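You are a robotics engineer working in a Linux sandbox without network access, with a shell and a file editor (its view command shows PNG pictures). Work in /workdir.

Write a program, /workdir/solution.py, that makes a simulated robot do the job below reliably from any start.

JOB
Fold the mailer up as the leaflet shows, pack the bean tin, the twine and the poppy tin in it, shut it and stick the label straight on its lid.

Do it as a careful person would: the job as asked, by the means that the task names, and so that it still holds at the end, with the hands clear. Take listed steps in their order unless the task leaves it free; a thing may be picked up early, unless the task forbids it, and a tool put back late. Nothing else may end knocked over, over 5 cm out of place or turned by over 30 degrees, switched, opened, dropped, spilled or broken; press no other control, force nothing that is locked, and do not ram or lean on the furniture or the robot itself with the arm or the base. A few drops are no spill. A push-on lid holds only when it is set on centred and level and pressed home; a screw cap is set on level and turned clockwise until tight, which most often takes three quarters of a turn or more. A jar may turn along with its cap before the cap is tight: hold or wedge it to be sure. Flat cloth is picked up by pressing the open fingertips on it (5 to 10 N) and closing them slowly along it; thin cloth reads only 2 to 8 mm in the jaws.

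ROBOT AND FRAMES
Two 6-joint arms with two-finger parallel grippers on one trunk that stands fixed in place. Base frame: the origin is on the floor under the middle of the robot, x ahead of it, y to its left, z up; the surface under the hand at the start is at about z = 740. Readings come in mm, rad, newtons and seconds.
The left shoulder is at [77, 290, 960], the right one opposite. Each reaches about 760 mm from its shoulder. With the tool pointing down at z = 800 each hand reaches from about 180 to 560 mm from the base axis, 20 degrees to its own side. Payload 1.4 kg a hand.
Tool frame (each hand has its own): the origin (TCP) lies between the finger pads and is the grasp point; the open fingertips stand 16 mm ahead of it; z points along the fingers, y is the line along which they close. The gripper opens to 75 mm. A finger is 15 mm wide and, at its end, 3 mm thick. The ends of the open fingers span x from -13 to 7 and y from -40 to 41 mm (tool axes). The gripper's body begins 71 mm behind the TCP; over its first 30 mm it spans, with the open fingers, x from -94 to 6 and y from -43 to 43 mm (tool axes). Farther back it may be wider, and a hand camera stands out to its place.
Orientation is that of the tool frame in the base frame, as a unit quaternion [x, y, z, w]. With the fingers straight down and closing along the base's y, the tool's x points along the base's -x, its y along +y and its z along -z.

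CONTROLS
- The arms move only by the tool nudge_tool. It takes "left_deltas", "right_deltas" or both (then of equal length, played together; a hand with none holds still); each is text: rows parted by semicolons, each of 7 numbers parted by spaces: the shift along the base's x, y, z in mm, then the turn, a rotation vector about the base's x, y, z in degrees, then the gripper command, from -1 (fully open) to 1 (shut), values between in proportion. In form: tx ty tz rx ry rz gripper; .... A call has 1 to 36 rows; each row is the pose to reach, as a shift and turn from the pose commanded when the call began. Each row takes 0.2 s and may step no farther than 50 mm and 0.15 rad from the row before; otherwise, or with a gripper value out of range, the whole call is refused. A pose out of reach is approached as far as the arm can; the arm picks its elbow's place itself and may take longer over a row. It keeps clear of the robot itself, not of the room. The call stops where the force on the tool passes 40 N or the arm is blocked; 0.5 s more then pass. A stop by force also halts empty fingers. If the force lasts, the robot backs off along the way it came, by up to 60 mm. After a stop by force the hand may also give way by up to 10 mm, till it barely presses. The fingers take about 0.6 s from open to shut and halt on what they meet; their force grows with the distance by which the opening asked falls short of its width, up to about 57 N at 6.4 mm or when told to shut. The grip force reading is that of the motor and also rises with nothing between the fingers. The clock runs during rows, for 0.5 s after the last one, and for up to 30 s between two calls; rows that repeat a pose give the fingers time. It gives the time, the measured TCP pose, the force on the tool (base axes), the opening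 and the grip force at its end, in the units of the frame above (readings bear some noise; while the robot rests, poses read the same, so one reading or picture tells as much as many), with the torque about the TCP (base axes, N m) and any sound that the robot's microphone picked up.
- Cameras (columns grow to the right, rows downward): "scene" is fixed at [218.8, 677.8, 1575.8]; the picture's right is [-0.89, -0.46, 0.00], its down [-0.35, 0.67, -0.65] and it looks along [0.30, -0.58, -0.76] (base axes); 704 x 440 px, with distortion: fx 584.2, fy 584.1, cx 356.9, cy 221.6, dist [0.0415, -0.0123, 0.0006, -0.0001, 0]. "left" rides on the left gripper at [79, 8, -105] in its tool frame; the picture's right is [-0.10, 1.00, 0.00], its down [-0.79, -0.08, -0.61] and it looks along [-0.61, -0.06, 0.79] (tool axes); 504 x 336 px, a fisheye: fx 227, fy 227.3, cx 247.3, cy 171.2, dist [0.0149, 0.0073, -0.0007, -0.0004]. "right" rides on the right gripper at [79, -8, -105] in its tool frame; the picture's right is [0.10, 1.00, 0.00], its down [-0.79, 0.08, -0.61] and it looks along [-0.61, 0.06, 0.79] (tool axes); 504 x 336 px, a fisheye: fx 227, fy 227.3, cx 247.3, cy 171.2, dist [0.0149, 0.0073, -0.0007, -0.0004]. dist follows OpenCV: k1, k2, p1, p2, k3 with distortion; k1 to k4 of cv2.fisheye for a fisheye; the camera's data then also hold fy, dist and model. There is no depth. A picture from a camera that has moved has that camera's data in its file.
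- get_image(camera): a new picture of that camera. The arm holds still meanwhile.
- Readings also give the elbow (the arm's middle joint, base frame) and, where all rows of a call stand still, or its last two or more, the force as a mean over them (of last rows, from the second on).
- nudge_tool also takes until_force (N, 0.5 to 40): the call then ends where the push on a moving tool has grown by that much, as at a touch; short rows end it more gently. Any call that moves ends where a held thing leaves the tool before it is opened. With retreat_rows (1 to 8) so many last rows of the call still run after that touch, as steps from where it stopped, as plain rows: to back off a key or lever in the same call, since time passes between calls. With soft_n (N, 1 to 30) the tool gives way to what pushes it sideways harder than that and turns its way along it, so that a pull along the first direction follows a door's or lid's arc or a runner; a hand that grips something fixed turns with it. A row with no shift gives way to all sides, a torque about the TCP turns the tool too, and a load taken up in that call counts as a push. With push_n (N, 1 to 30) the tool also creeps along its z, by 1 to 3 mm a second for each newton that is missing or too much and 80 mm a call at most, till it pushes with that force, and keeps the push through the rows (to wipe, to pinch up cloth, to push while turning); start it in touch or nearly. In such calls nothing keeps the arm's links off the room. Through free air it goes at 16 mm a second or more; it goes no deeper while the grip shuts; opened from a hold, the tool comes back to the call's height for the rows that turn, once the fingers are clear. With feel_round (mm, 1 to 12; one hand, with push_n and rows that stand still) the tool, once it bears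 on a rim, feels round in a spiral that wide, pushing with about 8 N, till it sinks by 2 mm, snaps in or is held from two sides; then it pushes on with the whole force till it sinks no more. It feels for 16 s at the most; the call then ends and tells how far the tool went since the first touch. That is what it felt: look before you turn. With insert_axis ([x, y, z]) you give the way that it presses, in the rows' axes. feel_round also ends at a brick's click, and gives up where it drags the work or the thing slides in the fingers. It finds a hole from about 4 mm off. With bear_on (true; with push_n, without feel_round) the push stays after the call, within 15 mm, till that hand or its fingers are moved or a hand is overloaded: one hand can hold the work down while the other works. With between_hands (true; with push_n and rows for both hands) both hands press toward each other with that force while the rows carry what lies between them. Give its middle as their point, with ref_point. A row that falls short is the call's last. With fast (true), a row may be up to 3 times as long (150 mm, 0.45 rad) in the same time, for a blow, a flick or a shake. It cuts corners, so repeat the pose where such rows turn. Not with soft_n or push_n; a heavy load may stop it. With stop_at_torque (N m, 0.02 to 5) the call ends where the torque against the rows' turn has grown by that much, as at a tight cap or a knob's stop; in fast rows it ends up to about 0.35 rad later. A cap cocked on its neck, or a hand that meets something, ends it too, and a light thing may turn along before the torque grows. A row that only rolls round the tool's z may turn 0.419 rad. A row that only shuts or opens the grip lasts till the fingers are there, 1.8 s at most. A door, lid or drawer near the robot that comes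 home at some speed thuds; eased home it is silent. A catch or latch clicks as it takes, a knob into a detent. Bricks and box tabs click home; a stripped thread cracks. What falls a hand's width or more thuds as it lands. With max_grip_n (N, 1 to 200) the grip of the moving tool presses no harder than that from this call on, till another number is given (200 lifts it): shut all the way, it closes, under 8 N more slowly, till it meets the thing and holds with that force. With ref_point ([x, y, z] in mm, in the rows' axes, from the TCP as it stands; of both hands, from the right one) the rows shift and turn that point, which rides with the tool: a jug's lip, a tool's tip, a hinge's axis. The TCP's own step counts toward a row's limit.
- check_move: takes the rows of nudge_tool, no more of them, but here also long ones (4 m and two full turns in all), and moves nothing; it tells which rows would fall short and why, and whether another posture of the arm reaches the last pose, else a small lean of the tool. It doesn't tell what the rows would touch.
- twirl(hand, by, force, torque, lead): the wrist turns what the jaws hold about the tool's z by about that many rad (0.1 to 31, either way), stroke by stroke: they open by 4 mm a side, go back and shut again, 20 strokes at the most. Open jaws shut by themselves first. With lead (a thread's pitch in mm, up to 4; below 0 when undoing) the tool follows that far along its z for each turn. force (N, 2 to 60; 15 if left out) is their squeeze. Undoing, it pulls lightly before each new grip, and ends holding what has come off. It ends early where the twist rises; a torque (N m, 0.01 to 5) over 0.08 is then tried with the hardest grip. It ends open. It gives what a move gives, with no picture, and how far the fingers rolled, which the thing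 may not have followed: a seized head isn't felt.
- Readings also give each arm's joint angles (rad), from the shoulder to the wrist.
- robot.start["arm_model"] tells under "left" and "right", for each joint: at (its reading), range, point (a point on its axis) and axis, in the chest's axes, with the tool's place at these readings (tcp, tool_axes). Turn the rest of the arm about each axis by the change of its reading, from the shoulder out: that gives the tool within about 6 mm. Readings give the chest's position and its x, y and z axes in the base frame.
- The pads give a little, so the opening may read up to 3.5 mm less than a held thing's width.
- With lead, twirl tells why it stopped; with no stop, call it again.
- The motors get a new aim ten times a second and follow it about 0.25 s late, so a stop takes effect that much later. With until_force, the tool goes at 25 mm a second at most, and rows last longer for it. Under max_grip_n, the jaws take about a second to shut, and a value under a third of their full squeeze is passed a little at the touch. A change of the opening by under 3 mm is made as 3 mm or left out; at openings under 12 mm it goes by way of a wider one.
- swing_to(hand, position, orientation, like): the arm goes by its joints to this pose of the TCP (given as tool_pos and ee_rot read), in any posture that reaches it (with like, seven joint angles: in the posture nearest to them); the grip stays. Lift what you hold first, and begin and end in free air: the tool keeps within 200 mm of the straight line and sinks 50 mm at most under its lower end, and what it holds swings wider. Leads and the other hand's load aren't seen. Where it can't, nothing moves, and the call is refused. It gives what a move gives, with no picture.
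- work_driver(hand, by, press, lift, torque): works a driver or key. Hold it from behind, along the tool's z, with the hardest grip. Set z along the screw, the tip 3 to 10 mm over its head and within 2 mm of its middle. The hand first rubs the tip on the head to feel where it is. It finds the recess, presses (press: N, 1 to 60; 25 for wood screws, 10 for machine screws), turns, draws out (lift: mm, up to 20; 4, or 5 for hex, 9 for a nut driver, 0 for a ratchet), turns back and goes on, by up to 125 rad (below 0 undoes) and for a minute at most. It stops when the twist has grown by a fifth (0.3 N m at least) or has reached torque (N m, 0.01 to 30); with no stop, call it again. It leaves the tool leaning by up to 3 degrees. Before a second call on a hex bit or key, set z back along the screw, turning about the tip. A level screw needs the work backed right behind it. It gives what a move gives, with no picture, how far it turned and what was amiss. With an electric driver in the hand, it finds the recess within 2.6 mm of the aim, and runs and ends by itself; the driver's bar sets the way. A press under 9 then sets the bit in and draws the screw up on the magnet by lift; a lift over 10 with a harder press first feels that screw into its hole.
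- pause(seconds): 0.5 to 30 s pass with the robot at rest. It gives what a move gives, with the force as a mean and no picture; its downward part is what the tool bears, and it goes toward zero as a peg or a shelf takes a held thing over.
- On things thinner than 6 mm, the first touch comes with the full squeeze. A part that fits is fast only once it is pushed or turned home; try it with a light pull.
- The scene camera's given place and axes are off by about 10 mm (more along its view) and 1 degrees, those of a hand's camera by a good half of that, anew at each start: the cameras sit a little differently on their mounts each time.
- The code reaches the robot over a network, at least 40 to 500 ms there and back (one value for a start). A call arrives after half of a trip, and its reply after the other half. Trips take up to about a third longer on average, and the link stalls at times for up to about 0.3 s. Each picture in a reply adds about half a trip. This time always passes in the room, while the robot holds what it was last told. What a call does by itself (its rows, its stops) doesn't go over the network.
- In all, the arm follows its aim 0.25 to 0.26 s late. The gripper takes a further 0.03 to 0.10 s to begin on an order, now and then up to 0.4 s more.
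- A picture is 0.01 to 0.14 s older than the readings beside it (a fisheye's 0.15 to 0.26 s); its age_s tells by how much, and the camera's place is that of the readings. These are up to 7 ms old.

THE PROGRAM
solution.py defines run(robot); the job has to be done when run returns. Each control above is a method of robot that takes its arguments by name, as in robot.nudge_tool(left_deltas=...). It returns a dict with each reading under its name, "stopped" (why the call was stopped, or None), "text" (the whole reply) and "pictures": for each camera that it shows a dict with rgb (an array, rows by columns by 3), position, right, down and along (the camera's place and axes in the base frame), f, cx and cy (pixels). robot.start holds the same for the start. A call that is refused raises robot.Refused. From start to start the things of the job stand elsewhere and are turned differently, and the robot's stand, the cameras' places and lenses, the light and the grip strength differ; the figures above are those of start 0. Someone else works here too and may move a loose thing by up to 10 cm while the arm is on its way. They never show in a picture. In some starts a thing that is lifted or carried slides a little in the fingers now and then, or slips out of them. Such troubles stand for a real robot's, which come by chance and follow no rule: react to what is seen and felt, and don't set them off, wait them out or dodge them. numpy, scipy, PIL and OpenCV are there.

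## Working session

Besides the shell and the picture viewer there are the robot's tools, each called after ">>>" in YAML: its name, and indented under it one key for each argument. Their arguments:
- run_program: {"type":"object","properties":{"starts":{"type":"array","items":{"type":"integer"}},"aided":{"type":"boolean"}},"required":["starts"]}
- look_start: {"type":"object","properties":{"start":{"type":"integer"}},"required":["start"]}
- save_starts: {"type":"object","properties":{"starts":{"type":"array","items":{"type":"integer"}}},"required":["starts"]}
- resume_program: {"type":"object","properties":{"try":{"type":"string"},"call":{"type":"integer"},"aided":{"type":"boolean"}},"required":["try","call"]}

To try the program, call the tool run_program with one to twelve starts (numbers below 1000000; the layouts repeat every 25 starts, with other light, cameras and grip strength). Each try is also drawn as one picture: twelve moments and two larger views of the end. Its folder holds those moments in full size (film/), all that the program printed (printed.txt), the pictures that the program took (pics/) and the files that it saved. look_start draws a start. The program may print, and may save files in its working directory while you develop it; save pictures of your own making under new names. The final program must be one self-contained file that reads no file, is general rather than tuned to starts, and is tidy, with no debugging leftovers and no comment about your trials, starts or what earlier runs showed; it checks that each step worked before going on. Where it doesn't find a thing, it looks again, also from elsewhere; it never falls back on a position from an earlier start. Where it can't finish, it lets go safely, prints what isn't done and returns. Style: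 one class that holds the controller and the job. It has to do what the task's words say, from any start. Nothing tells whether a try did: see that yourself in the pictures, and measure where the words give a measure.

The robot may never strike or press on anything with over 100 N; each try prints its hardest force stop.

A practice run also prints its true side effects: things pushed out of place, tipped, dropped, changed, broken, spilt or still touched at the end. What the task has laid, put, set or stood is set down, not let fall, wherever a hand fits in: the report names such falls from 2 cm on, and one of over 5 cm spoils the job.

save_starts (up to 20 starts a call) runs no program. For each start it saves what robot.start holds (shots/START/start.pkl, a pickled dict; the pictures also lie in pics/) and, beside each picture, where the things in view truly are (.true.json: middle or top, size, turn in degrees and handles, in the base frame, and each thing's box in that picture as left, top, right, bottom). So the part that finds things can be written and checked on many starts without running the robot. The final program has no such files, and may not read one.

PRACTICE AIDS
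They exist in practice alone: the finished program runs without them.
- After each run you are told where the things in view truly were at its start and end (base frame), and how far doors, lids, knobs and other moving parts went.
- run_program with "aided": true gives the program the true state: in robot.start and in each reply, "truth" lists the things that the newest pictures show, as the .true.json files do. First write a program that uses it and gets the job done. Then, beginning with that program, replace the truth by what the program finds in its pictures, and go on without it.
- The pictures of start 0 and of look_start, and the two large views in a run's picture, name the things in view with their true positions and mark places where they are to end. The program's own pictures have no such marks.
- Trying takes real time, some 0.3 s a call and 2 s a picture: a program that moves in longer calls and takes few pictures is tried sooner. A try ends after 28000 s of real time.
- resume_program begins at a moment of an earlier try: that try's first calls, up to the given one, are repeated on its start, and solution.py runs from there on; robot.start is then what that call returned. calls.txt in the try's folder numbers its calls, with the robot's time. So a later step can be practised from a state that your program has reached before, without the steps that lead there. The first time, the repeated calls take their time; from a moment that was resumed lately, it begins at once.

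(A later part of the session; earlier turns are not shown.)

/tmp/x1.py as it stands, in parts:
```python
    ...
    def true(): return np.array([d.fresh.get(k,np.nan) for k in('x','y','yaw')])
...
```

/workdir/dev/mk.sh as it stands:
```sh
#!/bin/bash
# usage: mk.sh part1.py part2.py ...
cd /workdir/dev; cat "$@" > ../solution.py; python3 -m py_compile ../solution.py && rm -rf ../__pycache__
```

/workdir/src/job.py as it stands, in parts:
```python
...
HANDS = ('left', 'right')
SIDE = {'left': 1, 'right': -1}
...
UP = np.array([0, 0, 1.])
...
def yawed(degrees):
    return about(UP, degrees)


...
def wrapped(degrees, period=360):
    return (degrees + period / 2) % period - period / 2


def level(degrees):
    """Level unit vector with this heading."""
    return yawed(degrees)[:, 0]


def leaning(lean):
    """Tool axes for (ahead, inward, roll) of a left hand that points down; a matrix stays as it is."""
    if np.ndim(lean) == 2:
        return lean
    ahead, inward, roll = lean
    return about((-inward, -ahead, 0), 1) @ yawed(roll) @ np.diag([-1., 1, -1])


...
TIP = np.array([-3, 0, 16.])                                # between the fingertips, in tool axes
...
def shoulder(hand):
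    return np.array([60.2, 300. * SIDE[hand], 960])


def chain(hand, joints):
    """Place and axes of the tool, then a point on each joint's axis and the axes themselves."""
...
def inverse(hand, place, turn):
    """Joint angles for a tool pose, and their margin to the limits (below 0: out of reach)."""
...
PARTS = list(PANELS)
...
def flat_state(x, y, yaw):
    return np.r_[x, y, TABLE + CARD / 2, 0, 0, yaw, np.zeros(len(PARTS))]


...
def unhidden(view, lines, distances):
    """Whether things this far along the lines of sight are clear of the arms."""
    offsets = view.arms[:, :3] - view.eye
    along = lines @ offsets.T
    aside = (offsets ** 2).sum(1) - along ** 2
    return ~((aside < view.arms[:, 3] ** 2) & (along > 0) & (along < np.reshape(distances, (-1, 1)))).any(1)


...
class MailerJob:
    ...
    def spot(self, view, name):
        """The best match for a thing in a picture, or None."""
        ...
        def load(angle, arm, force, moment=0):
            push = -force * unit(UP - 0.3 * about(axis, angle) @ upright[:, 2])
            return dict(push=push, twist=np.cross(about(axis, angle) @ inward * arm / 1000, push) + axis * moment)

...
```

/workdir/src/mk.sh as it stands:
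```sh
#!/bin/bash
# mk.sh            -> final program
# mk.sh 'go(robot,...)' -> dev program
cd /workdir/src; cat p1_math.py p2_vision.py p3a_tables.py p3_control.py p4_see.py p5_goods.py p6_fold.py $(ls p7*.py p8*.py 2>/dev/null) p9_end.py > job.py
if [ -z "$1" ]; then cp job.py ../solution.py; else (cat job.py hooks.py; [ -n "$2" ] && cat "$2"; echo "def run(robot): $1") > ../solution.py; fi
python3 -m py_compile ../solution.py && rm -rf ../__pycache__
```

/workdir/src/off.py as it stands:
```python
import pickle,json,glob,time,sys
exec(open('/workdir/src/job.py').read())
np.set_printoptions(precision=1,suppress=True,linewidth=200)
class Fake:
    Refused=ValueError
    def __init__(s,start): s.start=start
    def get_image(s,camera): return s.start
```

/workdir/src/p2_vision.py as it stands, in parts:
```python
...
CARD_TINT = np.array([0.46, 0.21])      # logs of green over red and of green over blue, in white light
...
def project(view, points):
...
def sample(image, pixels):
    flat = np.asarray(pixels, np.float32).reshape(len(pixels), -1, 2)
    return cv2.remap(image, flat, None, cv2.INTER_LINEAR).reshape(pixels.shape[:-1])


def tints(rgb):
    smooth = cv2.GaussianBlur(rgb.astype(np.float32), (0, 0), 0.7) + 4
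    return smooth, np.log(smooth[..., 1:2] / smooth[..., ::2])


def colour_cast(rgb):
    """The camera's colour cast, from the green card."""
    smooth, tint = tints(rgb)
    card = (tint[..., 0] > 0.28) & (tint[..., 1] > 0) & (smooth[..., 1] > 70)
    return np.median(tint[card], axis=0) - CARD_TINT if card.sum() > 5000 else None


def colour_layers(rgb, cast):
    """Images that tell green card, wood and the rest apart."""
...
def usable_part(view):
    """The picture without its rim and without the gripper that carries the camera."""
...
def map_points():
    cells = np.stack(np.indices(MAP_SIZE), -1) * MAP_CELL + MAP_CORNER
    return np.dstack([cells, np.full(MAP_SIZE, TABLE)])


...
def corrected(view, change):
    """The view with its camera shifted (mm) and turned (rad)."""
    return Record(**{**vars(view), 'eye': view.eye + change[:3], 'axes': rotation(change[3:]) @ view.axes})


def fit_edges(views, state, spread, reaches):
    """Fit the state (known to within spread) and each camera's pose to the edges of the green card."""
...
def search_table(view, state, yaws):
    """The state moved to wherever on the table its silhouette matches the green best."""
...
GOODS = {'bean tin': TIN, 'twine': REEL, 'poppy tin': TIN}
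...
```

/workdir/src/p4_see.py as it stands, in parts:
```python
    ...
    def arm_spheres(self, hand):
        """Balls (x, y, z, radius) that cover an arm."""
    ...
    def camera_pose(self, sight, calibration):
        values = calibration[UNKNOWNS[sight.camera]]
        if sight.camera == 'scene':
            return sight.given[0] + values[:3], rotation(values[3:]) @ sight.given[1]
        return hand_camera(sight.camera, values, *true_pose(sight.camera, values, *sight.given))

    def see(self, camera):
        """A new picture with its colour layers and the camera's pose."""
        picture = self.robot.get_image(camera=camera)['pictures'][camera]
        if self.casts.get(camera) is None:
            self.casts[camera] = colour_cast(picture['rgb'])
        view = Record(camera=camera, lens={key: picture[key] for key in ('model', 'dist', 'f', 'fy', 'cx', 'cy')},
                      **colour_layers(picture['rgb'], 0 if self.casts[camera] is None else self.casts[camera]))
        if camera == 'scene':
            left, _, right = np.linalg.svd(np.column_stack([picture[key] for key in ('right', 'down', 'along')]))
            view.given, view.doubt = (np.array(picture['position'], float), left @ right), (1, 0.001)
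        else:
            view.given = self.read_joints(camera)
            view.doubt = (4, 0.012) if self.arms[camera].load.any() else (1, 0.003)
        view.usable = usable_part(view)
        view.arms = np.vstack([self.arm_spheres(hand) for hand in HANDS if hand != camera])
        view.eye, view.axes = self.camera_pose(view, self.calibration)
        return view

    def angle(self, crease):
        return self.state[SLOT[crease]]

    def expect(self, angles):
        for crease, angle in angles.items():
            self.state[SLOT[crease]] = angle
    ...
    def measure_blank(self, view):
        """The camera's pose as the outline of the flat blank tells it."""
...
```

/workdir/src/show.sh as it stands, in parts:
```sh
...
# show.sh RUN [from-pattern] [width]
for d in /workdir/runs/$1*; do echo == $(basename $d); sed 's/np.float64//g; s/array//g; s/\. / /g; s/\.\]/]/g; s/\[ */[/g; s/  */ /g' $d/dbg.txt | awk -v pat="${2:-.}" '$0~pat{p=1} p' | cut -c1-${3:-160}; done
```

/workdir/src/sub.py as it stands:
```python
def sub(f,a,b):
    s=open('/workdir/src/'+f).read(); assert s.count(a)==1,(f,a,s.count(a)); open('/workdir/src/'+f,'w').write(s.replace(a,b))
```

View /tmp/m.png

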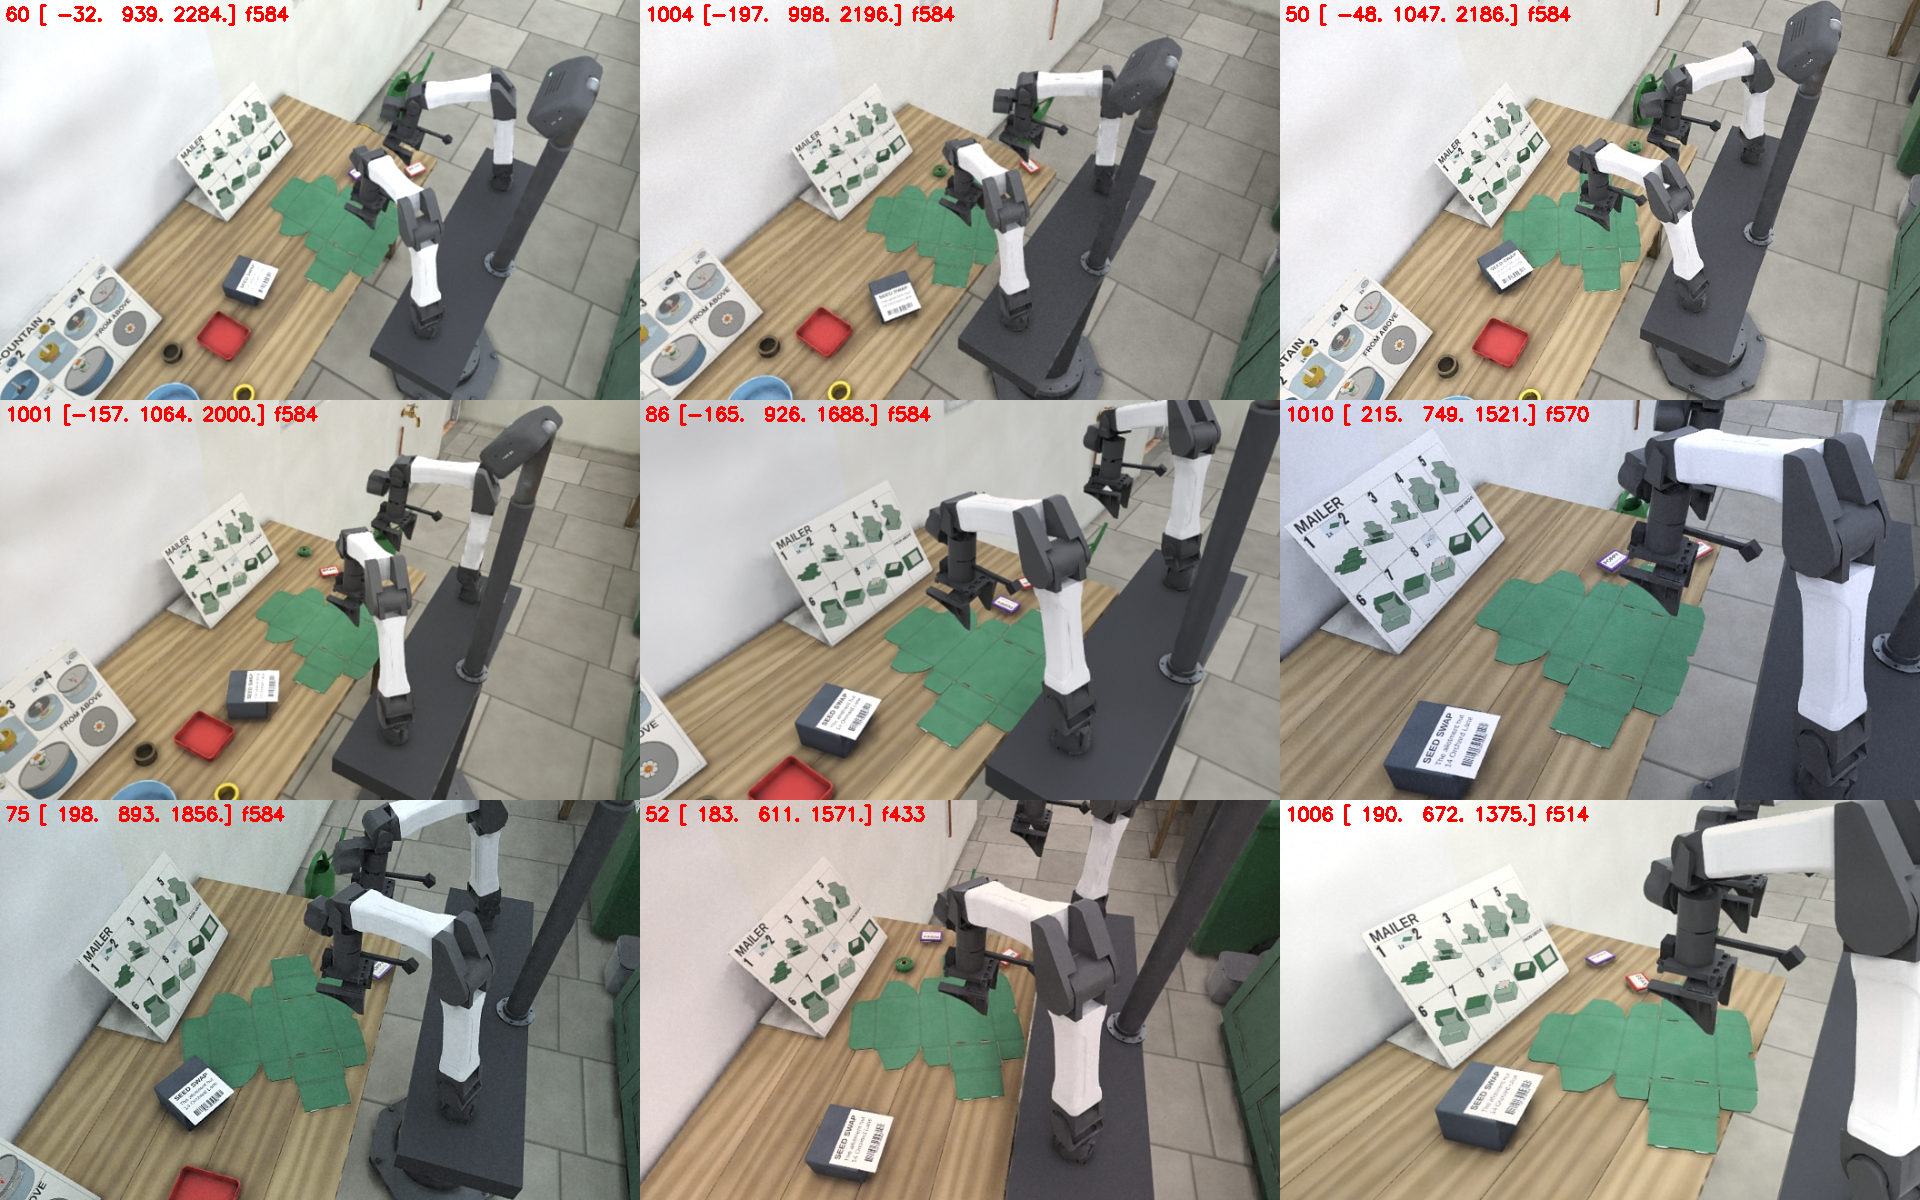

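```bash
cd /workdir; for d in runs/096*; do echo == $d $(python3 -c "
import json,glob,numpy as np
j=json.load(open(sorted(glob.glob('$d/pics/*scene.json'))[0]));print(np.round(j['position']),round(j['f']))"); grep -E " spot " $d/dbg.txt | sed 's/array//g; s/np.float64//g; s/[][(),]//g; s/  */ /g' | awk '{printf "%s; ", $0} END {print ""}' | sed 's/spot //g; s/ tin//g' | cut -c1-1100; done; grep -n "JOINT_LOW\|JOINT_HIGH\|TRUNK_FRONT\|^HAND_CORNERS\|^CORNER" src/p1_math.py src/p3a_tables.py | head
```

```text
== runs/096_start27 [ 222. 576. 1618.] 419
59 bean scene None err None; 61 bean right 284. -284.4 60 0.8 err 2.8 -0.6 0; 62 twine scene 579.7 -176.5 -61 1.4 err -0.8 -0.5 65; 63 poppy scene 537.9 -321. 11 1.8 err -0.9 -0.3 0; 64 label scene 459.6 373. 3 0.5 err -0. -2.1 1; 67 bean right 281.8 -284.8 60 0.6 err 0.6 -0.9 0; 75 twine right 582.2 -177.1 43 0.6 err 1.7 -1.1 -11; 81 twine right 544.2 -252.8 -3 0.3 err 3.5 -1.1 -59; 83 twine right 542.1 -253.8 51 0.6 err 1.4 -2.2 -5; 512 bean right 452.7 -345.4 -1 0.9 err -0.3 0.4 2; 528 twine right 540.3 -244.2 -89 0.6 err 2.4 -0.2 -25; 544 poppy right 539.9 -320. 12 1.0 err 0.4 0. 1; 645 label scene 457.1 374.7 3 0.6 err -0.1 -0.7 1; 652 label left 446.9 381.1 4 7.8 err -10.3 5.7 2; 654 label scene 457.1 374.7 3 0.6 err -0.1 -0.7 1; 
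== runs/096_start28 [ -36. 693. 1378.] 584
61 bean scene 366.8 -279.8 21 1.1 err 0.2 -1.4 2; 62 twine scene 455.3 -346.5 -81 3.3 err -4.3 0.4 -1; 63 poppy scene 565.8 -308.6 -43 2.0 err -1.3 0.7 1; 64 label scene 469.2 393.3 -35 0.5 err 0.7 -1. 1; 67 bean right 366.6 -279.3 20 0.6 err 0. -0.9 1; 508 bean right 376.7 -344.2 1 0.6 err 0.1 0.4 1; 524 twine right 456.4 -347.5 3 0.6 err -3.2 0.8 83; 540 poppy right 565.9 -309.7 -44 1.2 err -1.1 0.9 0; 671 label scene 468.9 391.9 -35 0.6 err 0.5 -1.1 1; 687 label left 470.6 394.5 -36 0.7 err 2.2 1.5 0; 
== runs/096_start30 [ 145. 710. 1496.] 557
59 bean scene 402.7 -268.4 -85 1.3 err -0.4 -0.5 -1; 60 twine scene 497.5 -284.6 -11 2.0 err -1.5 0.5 -71; 61 poppy scene 301.1 -340.3 -25 1.2 err 1.1 -0.5 0; 62 label scene 555.9 353.2 -27 0.7 err -1.9 0.3 0; 65 poppy right 298.6 -340. -25 0.8 err -1.4 -0.2 0; 72 poppy right 435.2 -348.9 -24 0.9 err -0.8 -0.9 0; 80 bean right 404.8 -268.4 -83 0.7 err 1.7 -0.4 1; 522 bean right 568. -278.4 -1 0.8 err -0.1 1.6 1; 538 twine right 500.3 -286.9 -49 0.5 err 2.2 -2.1 71; 554 poppy right 556.2 -354.1 -1 1.0 err 0.3 -1.2 -1; 656 label scene 556.3 352.7 -27 0.9 err -1.6 -0.4 0; 671 label left 560.1 360.3 -27 1.6 err 2.2 7.2 0; 
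== runs/096_start31 [ -145. -1220. 1759.] 584

== runs/096_start32 [ 263. 776. 1418.] 519
59 bean scene 421.4 -379.9 59 1.6 err -0.8 1.2 -1; 60 twine scene 677.4 -355.5 -80 2.2 err -2.8 0.7 50; 61 poppy scene 572.2 -264.1 33 1.8 err -1.1 0. 1; 62 label scene 512.7 370.6 17 3.7 err 4.1 -3.3 3; 64 label left 502.7 381.8 19 7.1 err -5.9 7.9 5; 66 label left 509.3 377.8 13 0.9 err 0.8 3.9 -1; 69 twine right 679.6 -360.1 -49 0.9 err -0.6 -4. 80; 455 bean right 419. -384. 60 0.6 err -1.1 -0.7 0; 471 twine right 546.1 -385.6 -72 0.6 err -1. -3.4 58; 473 twine right 546.1 -385.1 -72 0.6 err -1. -3. 58; 478 twine right 597.2 -391. -57 1.0 err -2.8 -5.6 74; 480 twine right 599.5 -387.3 89 0.8 err -0.6 -1.8 40; 496 poppy right 570.4 -268.8 31 1.1 err -1.5 -1.5 -1; 598 label scene 514.3 367.6 16 3.7 err 3.2 -3.6 2; 600 label left 502.1 379.2 17 7.8 err -9. 8.1 3; 602 label left 507.8 374. 13 1.0 err -3.2 2.8 -1; 609 label left 508.5 370.7 13 4.1 err -2.6 -0.5 -1; 
== runs/096_start33 [ 169. 1050. 1577.] 584
59 bean scene 272.3 -195.1 -78 1.1 err -0.7 0.8 0; 60 twine scene 459.8 -293.1 -50 2.7 err -0.7 1. -20; 61 poppy scene 538.7 -175.5 -12 2.1 err -0.2 0.2 2; 62 label scene 374.6 378.4 35 2.3 err -0.1 0.9 0; 65 bean right 271.2 -196.1 -77 0.6 err -1.8 -0.2 0; 73 twine right 460.9 -291.1 -79 0.4 err 0.4 3. -49; 81 poppy right 537.4 -175.8 -13 1.0 err -1.6 -0.1 1; 434 bean right 558.2 -362.4 -2 0.6 err 3.5 -2.5 0; 450 twine right 467. -358.5 -17 0.5 err -3.7 -0.4 -75; 466 poppy right 558.4 -289.8 -3 1.0 err 1.7 -2.9 -2; 570 label scene 372.5 373.3 35 1.4 err 0.2 -1.4 0; 578 label left 373.7 372.8 35 1.2 err 1.3 -1.9 0; 
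== runs/096_start35 [ 63. 1039. 1575.] 584
59 bean scene 383.8 -292.2 61 2.2 err 0.9 1. 0; 60 twine scene 507.6 -273.6 3 2.1 err -0.9 1.1 35; 61 poppy scene 555.4 -171.3 73 1.9 err -0. 0.5 1; 62 label scene 579.1 412.5 11 0.7 err 0.5 -1.3 1; 65 bean right 378.2 -293.3 62 0.7 err -4.6 -0.1 1; 73 poppy right 557.6 -172. 73 0.8 err 2.1 -0.3 1; 
== runs/096_start36 [ 245. 868. 1356.] 560
59 bean scene 431.1 -235.4 55 1.1 err -0.4 -0.5 -1; 60 twine scene 633.6 -155.2 49 1.8 err -1.7 1.3 -43; 61 poppy scene 435.9 -103.3 -4 1.5 err -0.5 -0.3 -2; 62 label scene 484.4 455.3 13 0.4 err -0.6 -0.8 -2; 65 bean right 430.5 -236.1 54 0.6 err -1. -1.3 -2; 73 poppy right 436.1 -102.7 -3 0.8 err -0.3 0.2 -1; 81 twine right 636.9 -155.9 87 0.6 err 1.6 0.5 -5; 434 bean right 562. -320.7 -1 0.7 err -1.3 0.3 -2; 450 twine right 490. -318.8 27 0.4 err -0.5 -1.3 -50; 466 poppy right 560.7 -247.2 0 1.0 err -0.2 -0.3 -1; 568 label scene 486.2 455.6 14 0.4 err -0.5 -1.1 -1; 575 label left 480.8 461.7 13 5.7 err -5.9 4.9 -2; 
src/p1_math.py:75:JOINT_LOW = np.array([-2.583, -1.536, 0.035, -1.536, 0.035, -2.059])
src/p1_math.py:76:JOINT_HIGH = np.array([3.019, 2.059, 3.054, 1.536, 3.107, 2.059])
src/p1_math.py:87:HAND_CORNERS = np.array([(x, y, z) for xs, half, zs in (((-10, 4), 41, (16,)), ((-94, 7), 60, (-62, -72)),
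src/p1_math.py:90:TRUNK_FRONT, TRUNK_TOP = 176, 872
src/p1_math.py:137:    return joints, min((joints - JOINT_LOW).min(), (JOINT_HIGH - joints).min(), (UPPER_ARM + fore - span) / 100)
src/p1_math.py:193:    inside = np.minimum(TRUNK_FRONT - corners[:, 0], TRUNK_TOP - corners[:, 2])
src/p3a_tables.py:49:CORNER = np.array([14 - LABEL_LENGTH / 2, LABEL_WIDTH / 2 - 11, 0])
```

```bash
cd /workdir; python3 - <<'E'
import json,glob,numpy as np
np.set_printoptions(precision=0,suppress=True,linewidth=200)
for s in range(12):
    T={}
    for k in (s,s+25,s+50,s+75,s+1000):
        for f in glob.glob(f'shots/{k}/pics/*.true.json'):
            j=json.load(open(f)); j=j['things'] if isinstance(j,dict) else j
            for t in j: T.setdefault(t['name'],t)
    if s==0: print(list(T))
    print(s,*[f"{n.split()[0]}({T[n]['centre'][0]:.0f},{T[n]['centre'][1]:.0f},{T[n]['yaw']:.0f})" for n in ('mailer','label','bean tin','poppy tin','twine','leaflet') if n in T])
E
sed -n 1,150p src/p1_math.py | grep -n "def \|^[A-Z_]* =" ; sed -n 150,305p src/p1_math.py | grep -n "def \|^[A-Z_]* ="; grep -n "table\.\|go_aside\|self.find(\|self.search(" src/p*.py | cut -c1-170
```

```text
['mailer', 'bean tin', 'mailer inside', 'twine', 'poppy tin', 'label', 'mailer left front ear', 'mailer front wall', 'mailer left outer wall', 'mailer left wall top', 'mailer left inner wall', 'mailer left back ear', 'mailer right front ear', 'mailer back wall', 'mailer right outer wall', 'mailer right wall top', 'mailer right inner wall', 'mailer left lid wing']
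0 mailer(453,92,-62) label(602,398,-117) bean(424,-198,145) poppy(308,-147,-114) twine(483,-294,-147)
1 mailer(372,-52,-90) label(456,309,-59) bean(578,-306,-135) poppy(491,-406,135) twine(727,-370,165)
2 mailer(334,-46,-71) label(456,367,-88) bean(267,-289,60) poppy(524,-330,11) twine(568,-186,54)
3 mailer(322,20,-127) label(476,386,-126) bean(364,-285,19) poppy(564,-319,-44) twine(456,-355,100)
4 mailer(422,27,-65) label(385,418,-122) bean(358,-352,-23) poppy(384,-229,-84) twine(626,-138,-171)
5 mailer(338,90,-72) label(563,354,-117) bean(409,-267,-84) poppy(306,-339,155) twine(505,-284,-120)
6 mailer(394,-23,-72) label(597,300,-78) bean(582,-199,139) poppy(727,-262,-112) twine(496,-333,-149)
7 mailer(421,-37,-89) label(507,372,-76) bean(421,-383,-120) poppy(572,-266,-148) twine(679,-358,-129)
8 mailer(355,63,-86) label(370,376,-55) bean(266,-197,103) poppy(532,-178,-14) twine(453,-296,150)
9 mailer(331,-93,-76) label(303,336,-123) bean(367,-428,-147) poppy(536,-279,-65) twine(591,-384,123)
10 mailer(423,41,-91) label(574,404,-80) bean(364,-299,-119) poppy(539,-181,-108) twine(490,-283,148)
11 mailer(330,120,-91) label(480,467,-75) bean(442,-225,56) poppy(444,-93,-2) twine(644,-142,-88)
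16:HANDS = ('left', 'right')
17:SIDE = {'left': 1, 'right': -1}
18:OTHER = {'left': 'right', 'right': 'left'}
19:TABLE = 740.
20:UP = np.array([0, 0, 1.])
21:NO_PUSH = (0, 0, 0)
26:def unit(vector):
30:def rotation(vector):
35:def rotvec(matrix):
39:def about(axis, degrees):
43:def yawed(degrees):
47:def pitched(degrees):
52:def heading(vector):
56:def wrapped(degrees, period=360):
60:def level(degrees):
65:def leaning(lean):
75:JOINT_LOW = np.array([-2.583, -1.536, 0.035, -1.536, 0.035, -2.059])
76:JOINT_HIGH = np.array([3.019, 2.059, 3.054, 1.536, 3.107, 2.059])
77:JOINT_MIDDLE = np.array([0, 0.5, 1.5, 1, 1.57, 0])
78:STIFFNESS = np.array([80, 80, 80, 10, 10, 10.])             # N m / rad
79:FRICTION_LAG = np.array([9, 29, 20, 18, 17, 18]) * 1e-3     # by which a moving joint trails
80:FRICTION_BIAS = np.array([0, -4, -2, 0, 0, 0]) * 1e-3
81:LINK_MASSES = np.array([1.47, 0.98, 0.47, 0.40, 0.7])
83:FLANGE_TO_TOOL = np.array([[0, 0, 1.], [0, 1, 0], [-1, 0, 0]])
84:WRIST_TO_TCP = np.array([44, 0, 166.4])
85:TIP = np.array([-3, 0, 16.])                                # between the fingertips, in tool axes
86:FULL_GAP = 75.
87:HAND_CORNERS = np.array([(x, y, z) for xs, half, zs in (((-10, 4), 41, (16,)), ((-94, 7), 60, (-62, -72)),
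94:ERROR_SIZES = np.r_[[.03] * 6, [4] * 3, [.01] * 3, [.005] * 3, .02, .05, .05, [.01] * 12,
98:def shoulder(hand):
102:def chain(hand, joints):
116:def forward(hand, joints):
120:def inverse(hand, place, turn):
140:def reach_margin(hand, tip, turn):
144:def reaching(hand, tips, roll=0):
4:def within_reach(hand, tip, turn):
11:def tip_jacobian(hand, joints):
17:def gravity_torques(hand, joints):
24:def true_pose(hand, errors, joints, motion):
33:def hand_camera(hand, errors, tip, turn):
41:def clear_of_trunk(place, turn):
48:def between(start, end, count):
55:def short_of(start, end, distance):
61:def strides(start, end, shift, turn):
66:def short_rows(start, rows):
74:CARD = 3.
79:def oblong(x0, x1, y0, y1):
83:def mailer_panels():
88:    def both(half):
113:PANELS = mailer_panels()
114:PARTS = list(PANELS)
115:PARENTS = [None if parent is None else PARTS.index(parent) for parent, *_ in PANELS.values()]
116:CREASE_POINTS = np.array([(*point, 0.) for _, point, _, _ in PANELS.values()])
117:CREASE_AXES = np.array([(*axis, 0.) for _, _, axis, _ in PANELS.values()])
119:SLOT = {name: k for k, name in enumerate(['x', 'y', 'z', 'roll', 'pitch', 'yaw'] + PARTS)}
122:def flat_state(x, y, yaw):
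126:def panel_frames(state):
137:def panel(name, **angles):
147:def on_panel(name, point, **angles):
152:def panel_outlines(state):
src/p3_control.py:201:    def go_aside(self, hand):
src/p4_see.py:65:        """Find the mailer's place and folds anew, if need be from elsewhere and all over the table."""
src/p4_see.py:163:            self.go_aside(hand)
src/p5_goods.py:16:            sides = (150, 580) if name == 'label' else (self.table.right - 60, 330)
src/p5_goods.py:17:            if self.table.near - 30 < x < self.table.far + 70 and sides[0] < y < sides[1] and (x < self.table.far or y < -200):
src/p5_goods.py:38:        if not self.search(name):
src/p5_goods.py:88:                self.find(name)
src/p5_goods.py:100:        allowed = ((reach > 250) & (reach < 528) & (y < -60) & (y > self.table.right + 40)
src/p5_goods.py:101:                   & (x > max(self.table.near + 45, 290)) & (x < self.table.far - 50))
src/p5_goods.py:159:            self.find(name)
src/p6_fold.py:7:            self.find(name)
src/p6_fold.py:9:        self.work_x = min(392, self.table.near + 112) if self.table.near > 235 else min(375, self.table.far - 328)
src/p6_fold.py:41:            jam = max(0, np.vstack(panel_outlines(state))[:, 0].max() - self.table.far) if flat else 0
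src/p6_fold.py:42:            if min(start[0], end[0]) > max(280, self.table.near + 25):
src/p6_fold.py:113:        overhangs = self.waypoint(hand, edge)['tip'][0] < self.table.near - 4
src/p7_pack.py:38:        if not arrived and not self.search(name, 6 if over_it else 14) and not over_it:
src/p8_label.py:50:            self.go_aside('left')
src/p8_label.py:51:            self.find('label')
src/p8_label.py:146:            self.go_aside('left')
src/p8_label.py:147:            self.find('label')
```

```bash
cd /workdir/src; ./mk.sh >/dev/null; cat > x8.py <<'E'
exec(open('/workdir/src/off.py').read())
S={int(f.split('/')[-2]):pickle.load(open(f,'rb')) for f in glob.glob('/workdir/shots/*/start.pkl')}
def balls(hand,joints):
    place, turn, points, _ = chain(hand, joints)
    links = np.vstack([np.linspace(points[k], points[k + 1], 6) for k in (1, 2, 3)]); half=37
    parts = np.array([(-44, 0, -140, 45), (-44, 0, -85, 62), (-20, 0, -35, 28 + half / 2), (0, half, 0, 16),(0, -half, 0, 16), (85, 0, -113, 30), (35, 0, -116, 20)])
    return np.vstack([np.c_[links, np.full(len(links), 55)], np.c_[place + parts[:, :3] @ turn.T, parts[:, 3]]])
def grid(x0,x1,y0,y1,z): return np.array([(x,y,z) for x in np.linspace(x0,x1,12) for y in np.linspace(y0,y1,12)])
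G=dict(blank=grid(220,620,-220,260,740),goods=grid(260,700,-420,-120,750),label=grid(300,620,260,500,815))
def hid(eye,B,P):
    d=np.linalg.norm(P-eye,axis=1); return 1-unhidden(Record(eye=eye,arms=B),(P-eye)/d[:,None],d).mean()
C=[]
for hd in (-57,0,52,90,115):
  for r in (180,240,290):
    for z in (985,1080):
        ok=True
        for hand in HANDS:
            tip=shoulder(hand)*[1,1,0]+r*level(hd*SIDE[hand])+z*UP; turn=yawed(hd*SIDE[hand])@leaning((0,0,0))
            j,m=inverse(hand,tip-turn@TIP,turn); ok&=m>0.05
        if ok: C.append((hd,r,z))
print(C)
R={}
for s,st in sorted(S.items()):
    eye=np.array(st['pictures']['scene']['position']); hand='left' if eye[1]>0 else 'right'; row=[]
    for hd,r,z in C:
        tip=shoulder(hand)*[1,1,0]+r*level(hd*SIDE[hand])+z*UP; turn=yawed(hd*SIDE[hand])@leaning((0,0,0))
        B=balls(hand,inverse(hand,tip-turn@TIP,turn)[0]); row.append([hid(eye,B,P) for P in G.values()])
    R[s]=np.array(row)
A=np.array(list(R.values()))
for k,c in enumerate(C): print(c,'mean',(100*A[:,k].mean(0)).round(),'max',(100*A[:,k].max(0)).round())
print('best',(100*A.sum(2).min(1)).round())
E
python3 x8.py
```

```text
[(-57, 180, 985), (-57, 240, 985), (-57, 290, 985), (0, 180, 985), (0, 240, 985), (0, 290, 985), (52, 180, 985), (52, 240, 985), (52, 290, 985), (90, 180, 985), (90, 240, 985), (90, 290, 985), (115, 180, 985), (115, 240, 985), (115, 290, 985)]
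(-57, 180, 985) mean [4. 7. 1.] max [18. 40. 25.]
(-57, 240, 985) mean [ 4. 10.  3.] max [17. 42. 31.]
(-57, 290, 985) mean [ 4. 12.  5.] max [17. 41. 36.]
(0, 180, 985) mean [37. 38.  9.] max [ 70.  94. 100.]
(0, 240, 985) mean [45. 50. 10.] max [ 75. 100. 100.]
(0, 290, 985) mean [46. 54. 10.] max [ 73. 100. 100.]
(52, 180, 985) mean [26. 15.  9.] max [84. 99. 91.]
(52, 240, 985) mean [36. 22. 24.] max [ 93. 100.  96.]
(52, 290, 985) mean [41. 25. 41.] max [100. 100. 100.]
(90, 180, 985) mean [3. 2. 0.] max [73. 58. 12.]
(90, 240, 985) mean [4. 2. 1.] max [76. 58. 50.]
(90, 290, 985) mean [3. 1. 1.] max [71. 50. 53.]
(115, 180, 985) mean [1. 1. 0.] max [13. 29.  0.]
(115, 240, 985) mean [1. 1. 0.] max [12. 27.  0.]
(115, 290, 985) mean [0. 1. 0.] max [13. 15.  0.]
best [ 0.  0.  0.  0.  0.  0.  0.  0.  0.  0.  0.  0.  0.  0.  0.  0.  0.  0.  0. 23.  0.  0.  0.  0.  0.  0.  0.  0.  0.  0.  0.  0.  0.  0.  0.  0.  0.  0.  0. 27.  0.  1.  0.  0.  0.  0.  0.  0.  0.
  0.  0.  0.]
```

```bash
cd /workdir/src; cat > /tmp/e.py <<'E'
import sys; sys.path.insert(0,'/workdir/src')
from sub import sub
sub('p2_vision.py','''def colour_cast(rgb):
    """The camera's colour cast, from the green card."""
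    smooth, tint = tints(rgb)
    card = (tint[..., 0] > 0.28) & (tint[..., 1] > 0) & (smooth[..., 1] > 70)
    return np.median(tint[card], axis=0) - CARD_TINT if card.sum() > 5000 else None
''','''def colour_cast(view, rgb):
    """The camera's colour cast, from the green card on the table before the robot; None if it sees too little of it."""
    smooth, tint = tints(rgb)
    pixels = project(view, map_points()[30:160, 80:250])
    bright, over_red, over_blue = (sample(layer, pixels) for layer in (smooth[..., 1], tint[..., 0], tint[..., 1]))
    card = (over_red > 0.28) & (over_blue > 0) & (bright > 60)
    return np.median([over_red[card], over_blue[card]], axis=1) - CARD_TINT if card.sum() > 1500 else None
''')
sub('p4_see.py','''        if self.casts.get(camera) is None:
            self.casts[camera] = colour_cast(picture['rgb'])
        view = Record(camera=camera, lens={key: picture[key] for key in ('model', 'dist', 'f', 'fy', 'cx', 'cy')},
                      **colour_layers(picture['rgb'], 0 if self.casts[camera] is None else self.casts[camera]))
''','''        view = Record(camera=camera, lens={key: picture[key] for key in ('model', 'dist', 'f', 'fy', 'cx', 'cy')})
''')
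sub('p4_see.py','''        view.usable = usable_part(view)
        view.arms = np.vstack([self.arm_spheres(hand) for hand in HANDS if hand != camera])
        view.eye, view.axes = self.camera_pose(view, self.calibration)
        return view
''','''        view.eye, view.axes = self.camera_pose(view, self.calibration)
        if self.casts.get(camera) is None:
            self.casts[camera] = colour_cast(view, picture['rgb'])
        vars(view).update(colour_layers(picture['rgb'], 0 if self.casts[camera] is None else self.casts[camera]))
        view.usable = usable_part(view)
        view.arms = np.vstack([self.arm_spheres(hand) for hand in HANDS if hand != camera])
        return view
''')
E
python3 /tmp/e.py; ./mk.sh >/dev/null; cat > x9.py <<'E'
exec(open('/workdir/src/off.py').read())
S={int(f.split('/')[-2]):pickle.load(open(f,'rb')) for f in glob.glob('/workdir/shots/*/start.pkl')}
NEAR={0:264,1:216,2:172,3:208,4:264,5:208,6:264,7:316,8:220,9:210,10:316,11:208}
for s,st in sorted(S.items()):
    if len(sys.argv)>1 and str(s) not in sys.argv: continue
    j=json.load(open(glob.glob(f'/workdir/shots/{s}/pics/*scene.true.json')[0])); T={t['name']:t for t in (j['things'] if isinstance(j,dict) else j)}
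    J=MailerJob(Fake(st)); view=J.see('scene'); view.doubt=(15,0.025)
    state = search_table(view, flat_state(400, 0, 0), range(-180, 180, 5))
    fit = fit_edges([view], state, np.r_[20, 20, 0, 0, 0, 5, np.zeros(len(PARTS))], (12, 8, 5, 3, 3))
    m=T['mailer']; J.state=flat_state(*m['centre'][:2],m['yaw']+90)
    out=[s,np.round(view.eye),'cast',None if J.casts['scene'] is None else np.round(100*J.casts['scene']),fit.found,'%.2f'%fit.share,np.round(fit.state[:2]-m['centre'][:2]),round(wrapped(fit.state[5]-m['yaw']-90))]
    f=J.measure_blank(view); v=corrected(view,f.camera); J.table=Record(near=NEAR[s%25],right=-430,far=NEAR[s%25]+510)
    for n in (*GOODS,'label'):
        g=J.spot(v,n); e=None if not(g and n in T) else np.linalg.norm(g.place[:2]-T[n]['centre'][:2])
        out+=['|',n[0],'-' if g is None else 'm%.1f'%g.miss, '' if e is None else 'e%.0f'%e, '' if n in T else 'hid', 'FALSE' if g and g.miss<5 and (e is None or e>15) else '']
    print(*[o for o in out if not(isinstance(o,str) and o=='')])
E
time python3 x9.py
```

```text
0 [ 219.  678. 1576.] cast [-1.  3.] 209 0.94 [-17. -12.] -1 | b - | t - | p m1.9 e2 | l m0.5 e3
1 [ 173.  714. 1368.] cast [-5.  4.] 257 0.97 [-0. -6.] 0 | b m1.1 e1 | t m2.7 e4 | p m5.2 e4 | l m0.5 e2
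2 [ 201.  662. 1528.] cast [ 1. -3.] 214 0.96 [19. -7.] 1 | b m3.6 e6 | t m1.7 e2 | p m1.9 e3 | l m0.7 e4
3 [  93.  752. 1400.] cast [-4.  7.] 219 0.93 [11.  1.] 2 | b m6.3 e22 | t m11.9 e337 | p m1.9 e5 | l m0.4 e4
4 [ 166.  965. 1820.] cast [ 5. -2.] 223 0.98 [-5.  2.] 0 | b m2.2 e3 | t m1.8 e1 | p - | l m0.6 e3
5 [  98.  608. 1585.] cast [-1.  7.] 174 0.98 [ -1. -19.] 0 | b m4.0 e4 | t m5.7 e10 | p - | l m0.6 e1
6 [ 334.  594. 1633.] cast [-0.  1.] 211 0.99 [-6. -3.] 1 | b m1.0 e3 | t m1.7 e2 | p m1.0 e4 | l m0.6 e4
7 [ 178.  865. 1823.] cast [3. 3.] 217 0.99 [ 15. -13.] 1 | b m9.0 e25 | t m2.3 e5 | p m1.7 e2 | l m0.6 e2
8 [ 244.  752. 1407.] cast [ 5. -4.] 245 0.93 [-9. -2.] 0 | b m1.0 e0 | t m2.3 e2 | p m1.6 e1 | l m0.7 e1
9 [ 125.  656. 1516.] cast [ 5. -3.] 189 0.94 [ 3. 13.] 0 | b m12.4 e23 | t m2.1 e3 | p m1.5 e2 | l m0.4 e1
10 [ 380.  796. 1513.] cast [13. -6.] 259 0.98 [ 9. -5.] 1 | b m1.7 e4 | t m2.4 e2 | p m2.4 e3 | l m2.0 e7
11 [ 197.  690. 1585.] cast [ 2. -4.] 229 0.99 [ 10. -14.] 2 | b - | t m2.0 e2 | p m2.6 e4 | l m0.7 e1
25 [ 222.  694. 1562.] cast [ 4. -2.] 226 0.92 [8. 0.] 0 | b - | t - | p m4.2 e5 | l m0.5 e3
26 [ 328.  535. 1630.] cast [-1.  7.] 229 0.99 [ 3. -6.] 0 | b m1.3 e1 | t m1.9 e3 | p m2.1 e1 | l m14.9 e37
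29 [    3. -1008.  1562.] cast [-9. 10.] 211 0.96 [-15.   2.] 0 | b m1.0 e3 | t m1.9 e1 | p m1.1 e2 | l m3.7 e2
34 [ 265.  506. 1690.] cast [-1.  4.] 180 0.99 [-6. -2.] 0 | b - | t m1.6 e2 | p m1.8 e1 | l m0.6 e0
50 [ -48. 1047. 2186.] cast [-2.  0.] 179 0.94 [-19.  -8.] 0 | b - | t m1.7 e2 | p - | l m0.9 e3
51 [  37.  884. 1670.] cast [-1.  8.] 222 0.97 [-10.   1.] 0 | b m1.3 e1 | t m2.3 e3 | p - | l m1.0 e1
52 [ 183.  611. 1571.] cast [-6.  4.] 212 0.99 [-0. -3.] 1 | b m6.7 e20 | t m1.3 e3 | p m2.2 e4 | l m0.6 e3
53 [ -27.  675. 1431.] cast [0. 9.] 128 0.96 [ 22. -13.] 1 | b - | t m11.1 e350 | p - | l m0.7 e3
54 [ 280.  837. 1451.] cast [6. 5.] 241 0.91 [-10.  22.] 0 | b - | t m1.4 e2 | p m10.0 e24 | l m0.8 e2
55 [ 217.  718. 1519.] cast [7. 2.] 217 0.92 [11.  6.] 1 | b - | t - | p - | l m0.5 e1
56 [ 270.  706. 1368.] cast [3. 2.] 217 0.94 [15.  4.] 1 | b m0.8 e4 | t m5.3 e103 | p m1.4 e5 | l m0.5 e3
57 [ -127. -1750.  2084.] cast [-3. 13.] 202 0.97 [-34.   3.] 1 | b m1.5 e1 | t m2.3 e5 | p m2.2 e2 | l m58.4 e158
58 [ 205.  797. 1365.] cast [-4.  9.] 230 0.89 [3. 1.] 1 | b m0.9 e1 | t - | p m1.8 e1 | l m0.7 e1
59 [ 197. -842. 1367.] cast [ 6. -0.] 258 0.97 [-27.   6.] 1 | b m0.7 e2 | t m1.0 e2 | p m1.4 e2 | l m14.4 e26
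60 [ -32.  939. 2284.] cast [2. 3.] 179 0.98 [ -6. -17.] 1 | b m1.7 e4 | t - | p m6.3 e18 | l m1.4 e4
61 [  68.  960. 1779.] cast [-0.  2.] 232 0.95 [0. 0.] 1 | b m4.9 e9 | t m2.0 e2 | p - | l m0.6 e1
75 [ 198.  893. 1856.] cast [6. 3.] 223 0.93 [ 2. -4.] 0 | b - | t - | p m6.5 e13 | l m0.9 e3
76 [ 284.  705. 1401.] cast [2. 4.] 239 0.94 [ 16. -12.] 0 | b m1.6 e1 | t m2.8 e4 | p m2.6 e1 | l m0.5 e2
77 [ 140.  764. 1390.] cast [ 5. -3.] 232 0.97 [18. -7.] 1 | b m1.2 e1 | t m1.4 e3 | p m11.1 e25 | l m0.5 e4
78 [ 168. -613. 1704.] cast [4. 1.] 197 0.92 [-5.  5.] 1 | b m3.0 e3 | t m1.1 e4 | p m1.6 e4 | l -
79 [ 315.  600. 1700.] cast [-0.  7.] 247 0.94 [26. 13.] 1 | b - | t m1.4 e2 | p m4.1 e5 | l m0.5 e2
80 [ 199.  519. 1692.] cast [1. 3.] 221 0.99 [-1. -6.] 0 | b - | t m4.1 e4 | p - | l m0.6 e2
81 [ 340.  703. 1396.] cast [3. 2.] 226 0.93 [-14.  18.] 0 | b m1.0 e4 | t m1.7 e3 | p m1.7 e4 | l m0.6 e4
82 [ 170. -431. 1693.] cast [-3.  0.] 155 0.95 [-6.  4.] 0 | b m1.1 e4 | t m1.4 e5 | p m1.4 e3 | l -
83 [ 303.  775. 1424.] cast [-2.  9.] 245 0.93 [-6. -7.] 0 | b m1.2 e2 | t m2.3 e1 | p m2.0 e1 | l m1.0 e1
84 [ 148. -790. 1430.] cast [0. 1.] 212 0.93 [-10. -16.] 0 | b m0.6 e1 | t m0.7 e2 | p m1.3 e1 | l m10.4 e16
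85 [ 163.  668. 1533.] cast [-8.  9.] 215 0.95 [ 6. -1.] 1 | b m6.5 e14 | t - | p m7.6 e13 | l m0.5 e3
86 [-165.  926. 1688.] cast [1. 2.] 166 0.90 [-21.  20.] 1 | b m6.5 e15 | t - | p m1.7 e2 | l m2.6 e4
1000 [  90.  886. 1831.] cast [4. 0.] 209 0.94 [-10.  -2.] 0 | b - | t - | p m1.9 e2 | l m0.8 e3
1001 [-157. 1064. 2000.] cast [-2.  7.] 161 0.95 [ 7. -8.] 0 | b m2.0 e4 | t m3.6 e5 | p - | l m1.0 e1
1002 [  78. -888. 1714.] cast [3. 4.] 136 0.97 [-6.  3.] 1 | b m0.9 e2 | t m1.4 e2 | p m1.3 e3 | l m62.5 e72
1003 [ 191. -638. 1692.] cast [-3.  1.] 207 0.95 [-2. -0.] 1 | b m2.6 e2 | t m0.6 e4 | p m1.1 e5 | l m14.9 e37
1004 [-197.  998. 2196.] cast [-1.  3.] 168 0.98 [-1. 14.] 0 | b m1.7 e2 | t m2.3 e1 | p - | l m0.9 e1
1005 [ 165.  706. 1490.] cast [1. 4.] 223 0.93 [-7.  8.] 0 | b - | t - | p m7.3 e9 | l m0.4 e1
1006 [ 190.  672. 1375.] cast [-1.  1.] 219 0.99 [ -0. -26.] 0 | b m3.2 e3 | t - | p m6.0 e6 | l m1.4 e4
1007 [ 326.  556. 1671.] cast [2. 2.] 237 0.99 [  1. -13.] 0 | b m1.4 e2 | t m1.9 e4 | p m1.4 e2 | l m3.9 e8
1008 [ 134. -604. 1448.] cast [ 0. -1.] 104 0.83 [ -9. -13.] 1 | b m0.6 e2 | t m0.5 e1 | p m1.0 e2 | l -
1009 [ 236.  641. 1569.] cast [ 1. -2.] 205 0.92 [24.  2.] 1 | b m10.3 e28 | t m1.9 e2 | p m1.8 e2 | l m0.4 e1
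1010 [ 215.  749. 1521.] cast [ 4. -6.] 217 0.94 [23. 12.] 2 | b m6.5 e14 | t m13.1 e177 | p m1.6 e3 | l m0.5 e3
1011 [  87.  806. 1394.] cast [-6. 11.] 257 0.97 [10. -2.] 1 | b m9.9 e27 | t m2.0 e2 | p m1.5 e2 | l m0.8 e2
real	0m17.214s
user	0m18.172s
sys	0m0.474s
```

```bash
cd /workdir; python3 - <<'E'
import pickle,glob,cv2,numpy as np
ims=[]
for r,calls in (('096_start27',(61,67,512)),('096_start32',(64,66,69)),('096_start35',(65,73,90))):
    V,_=pickle.load(open(f'runs/{r}/log.pkl','rb')); P=sorted(glob.glob(f'runs/{r}/pics/*.png'))
    P=[p for p in P if not p.split('/')[-1].startswith('000')]
    for c in calls:
        v=min((v for v in V if v['camera']!='scene'),key=lambda v:abs(v['call']-c)); im=cv2.imread(P[v['index']]); cv2.putText(im,f"{r[4:]} {v['call']} {np.round(v['eye'])}",(5,20),0,0.6,(0,0,255),2); ims.append(cv2.resize(im,(504,336)))
cv2.imwrite('/tmp/m.png',np.vstack([np.hstack(ims[i:i+3]) for i in range(0,9,3)]))
E
```

```text
(no output)
```

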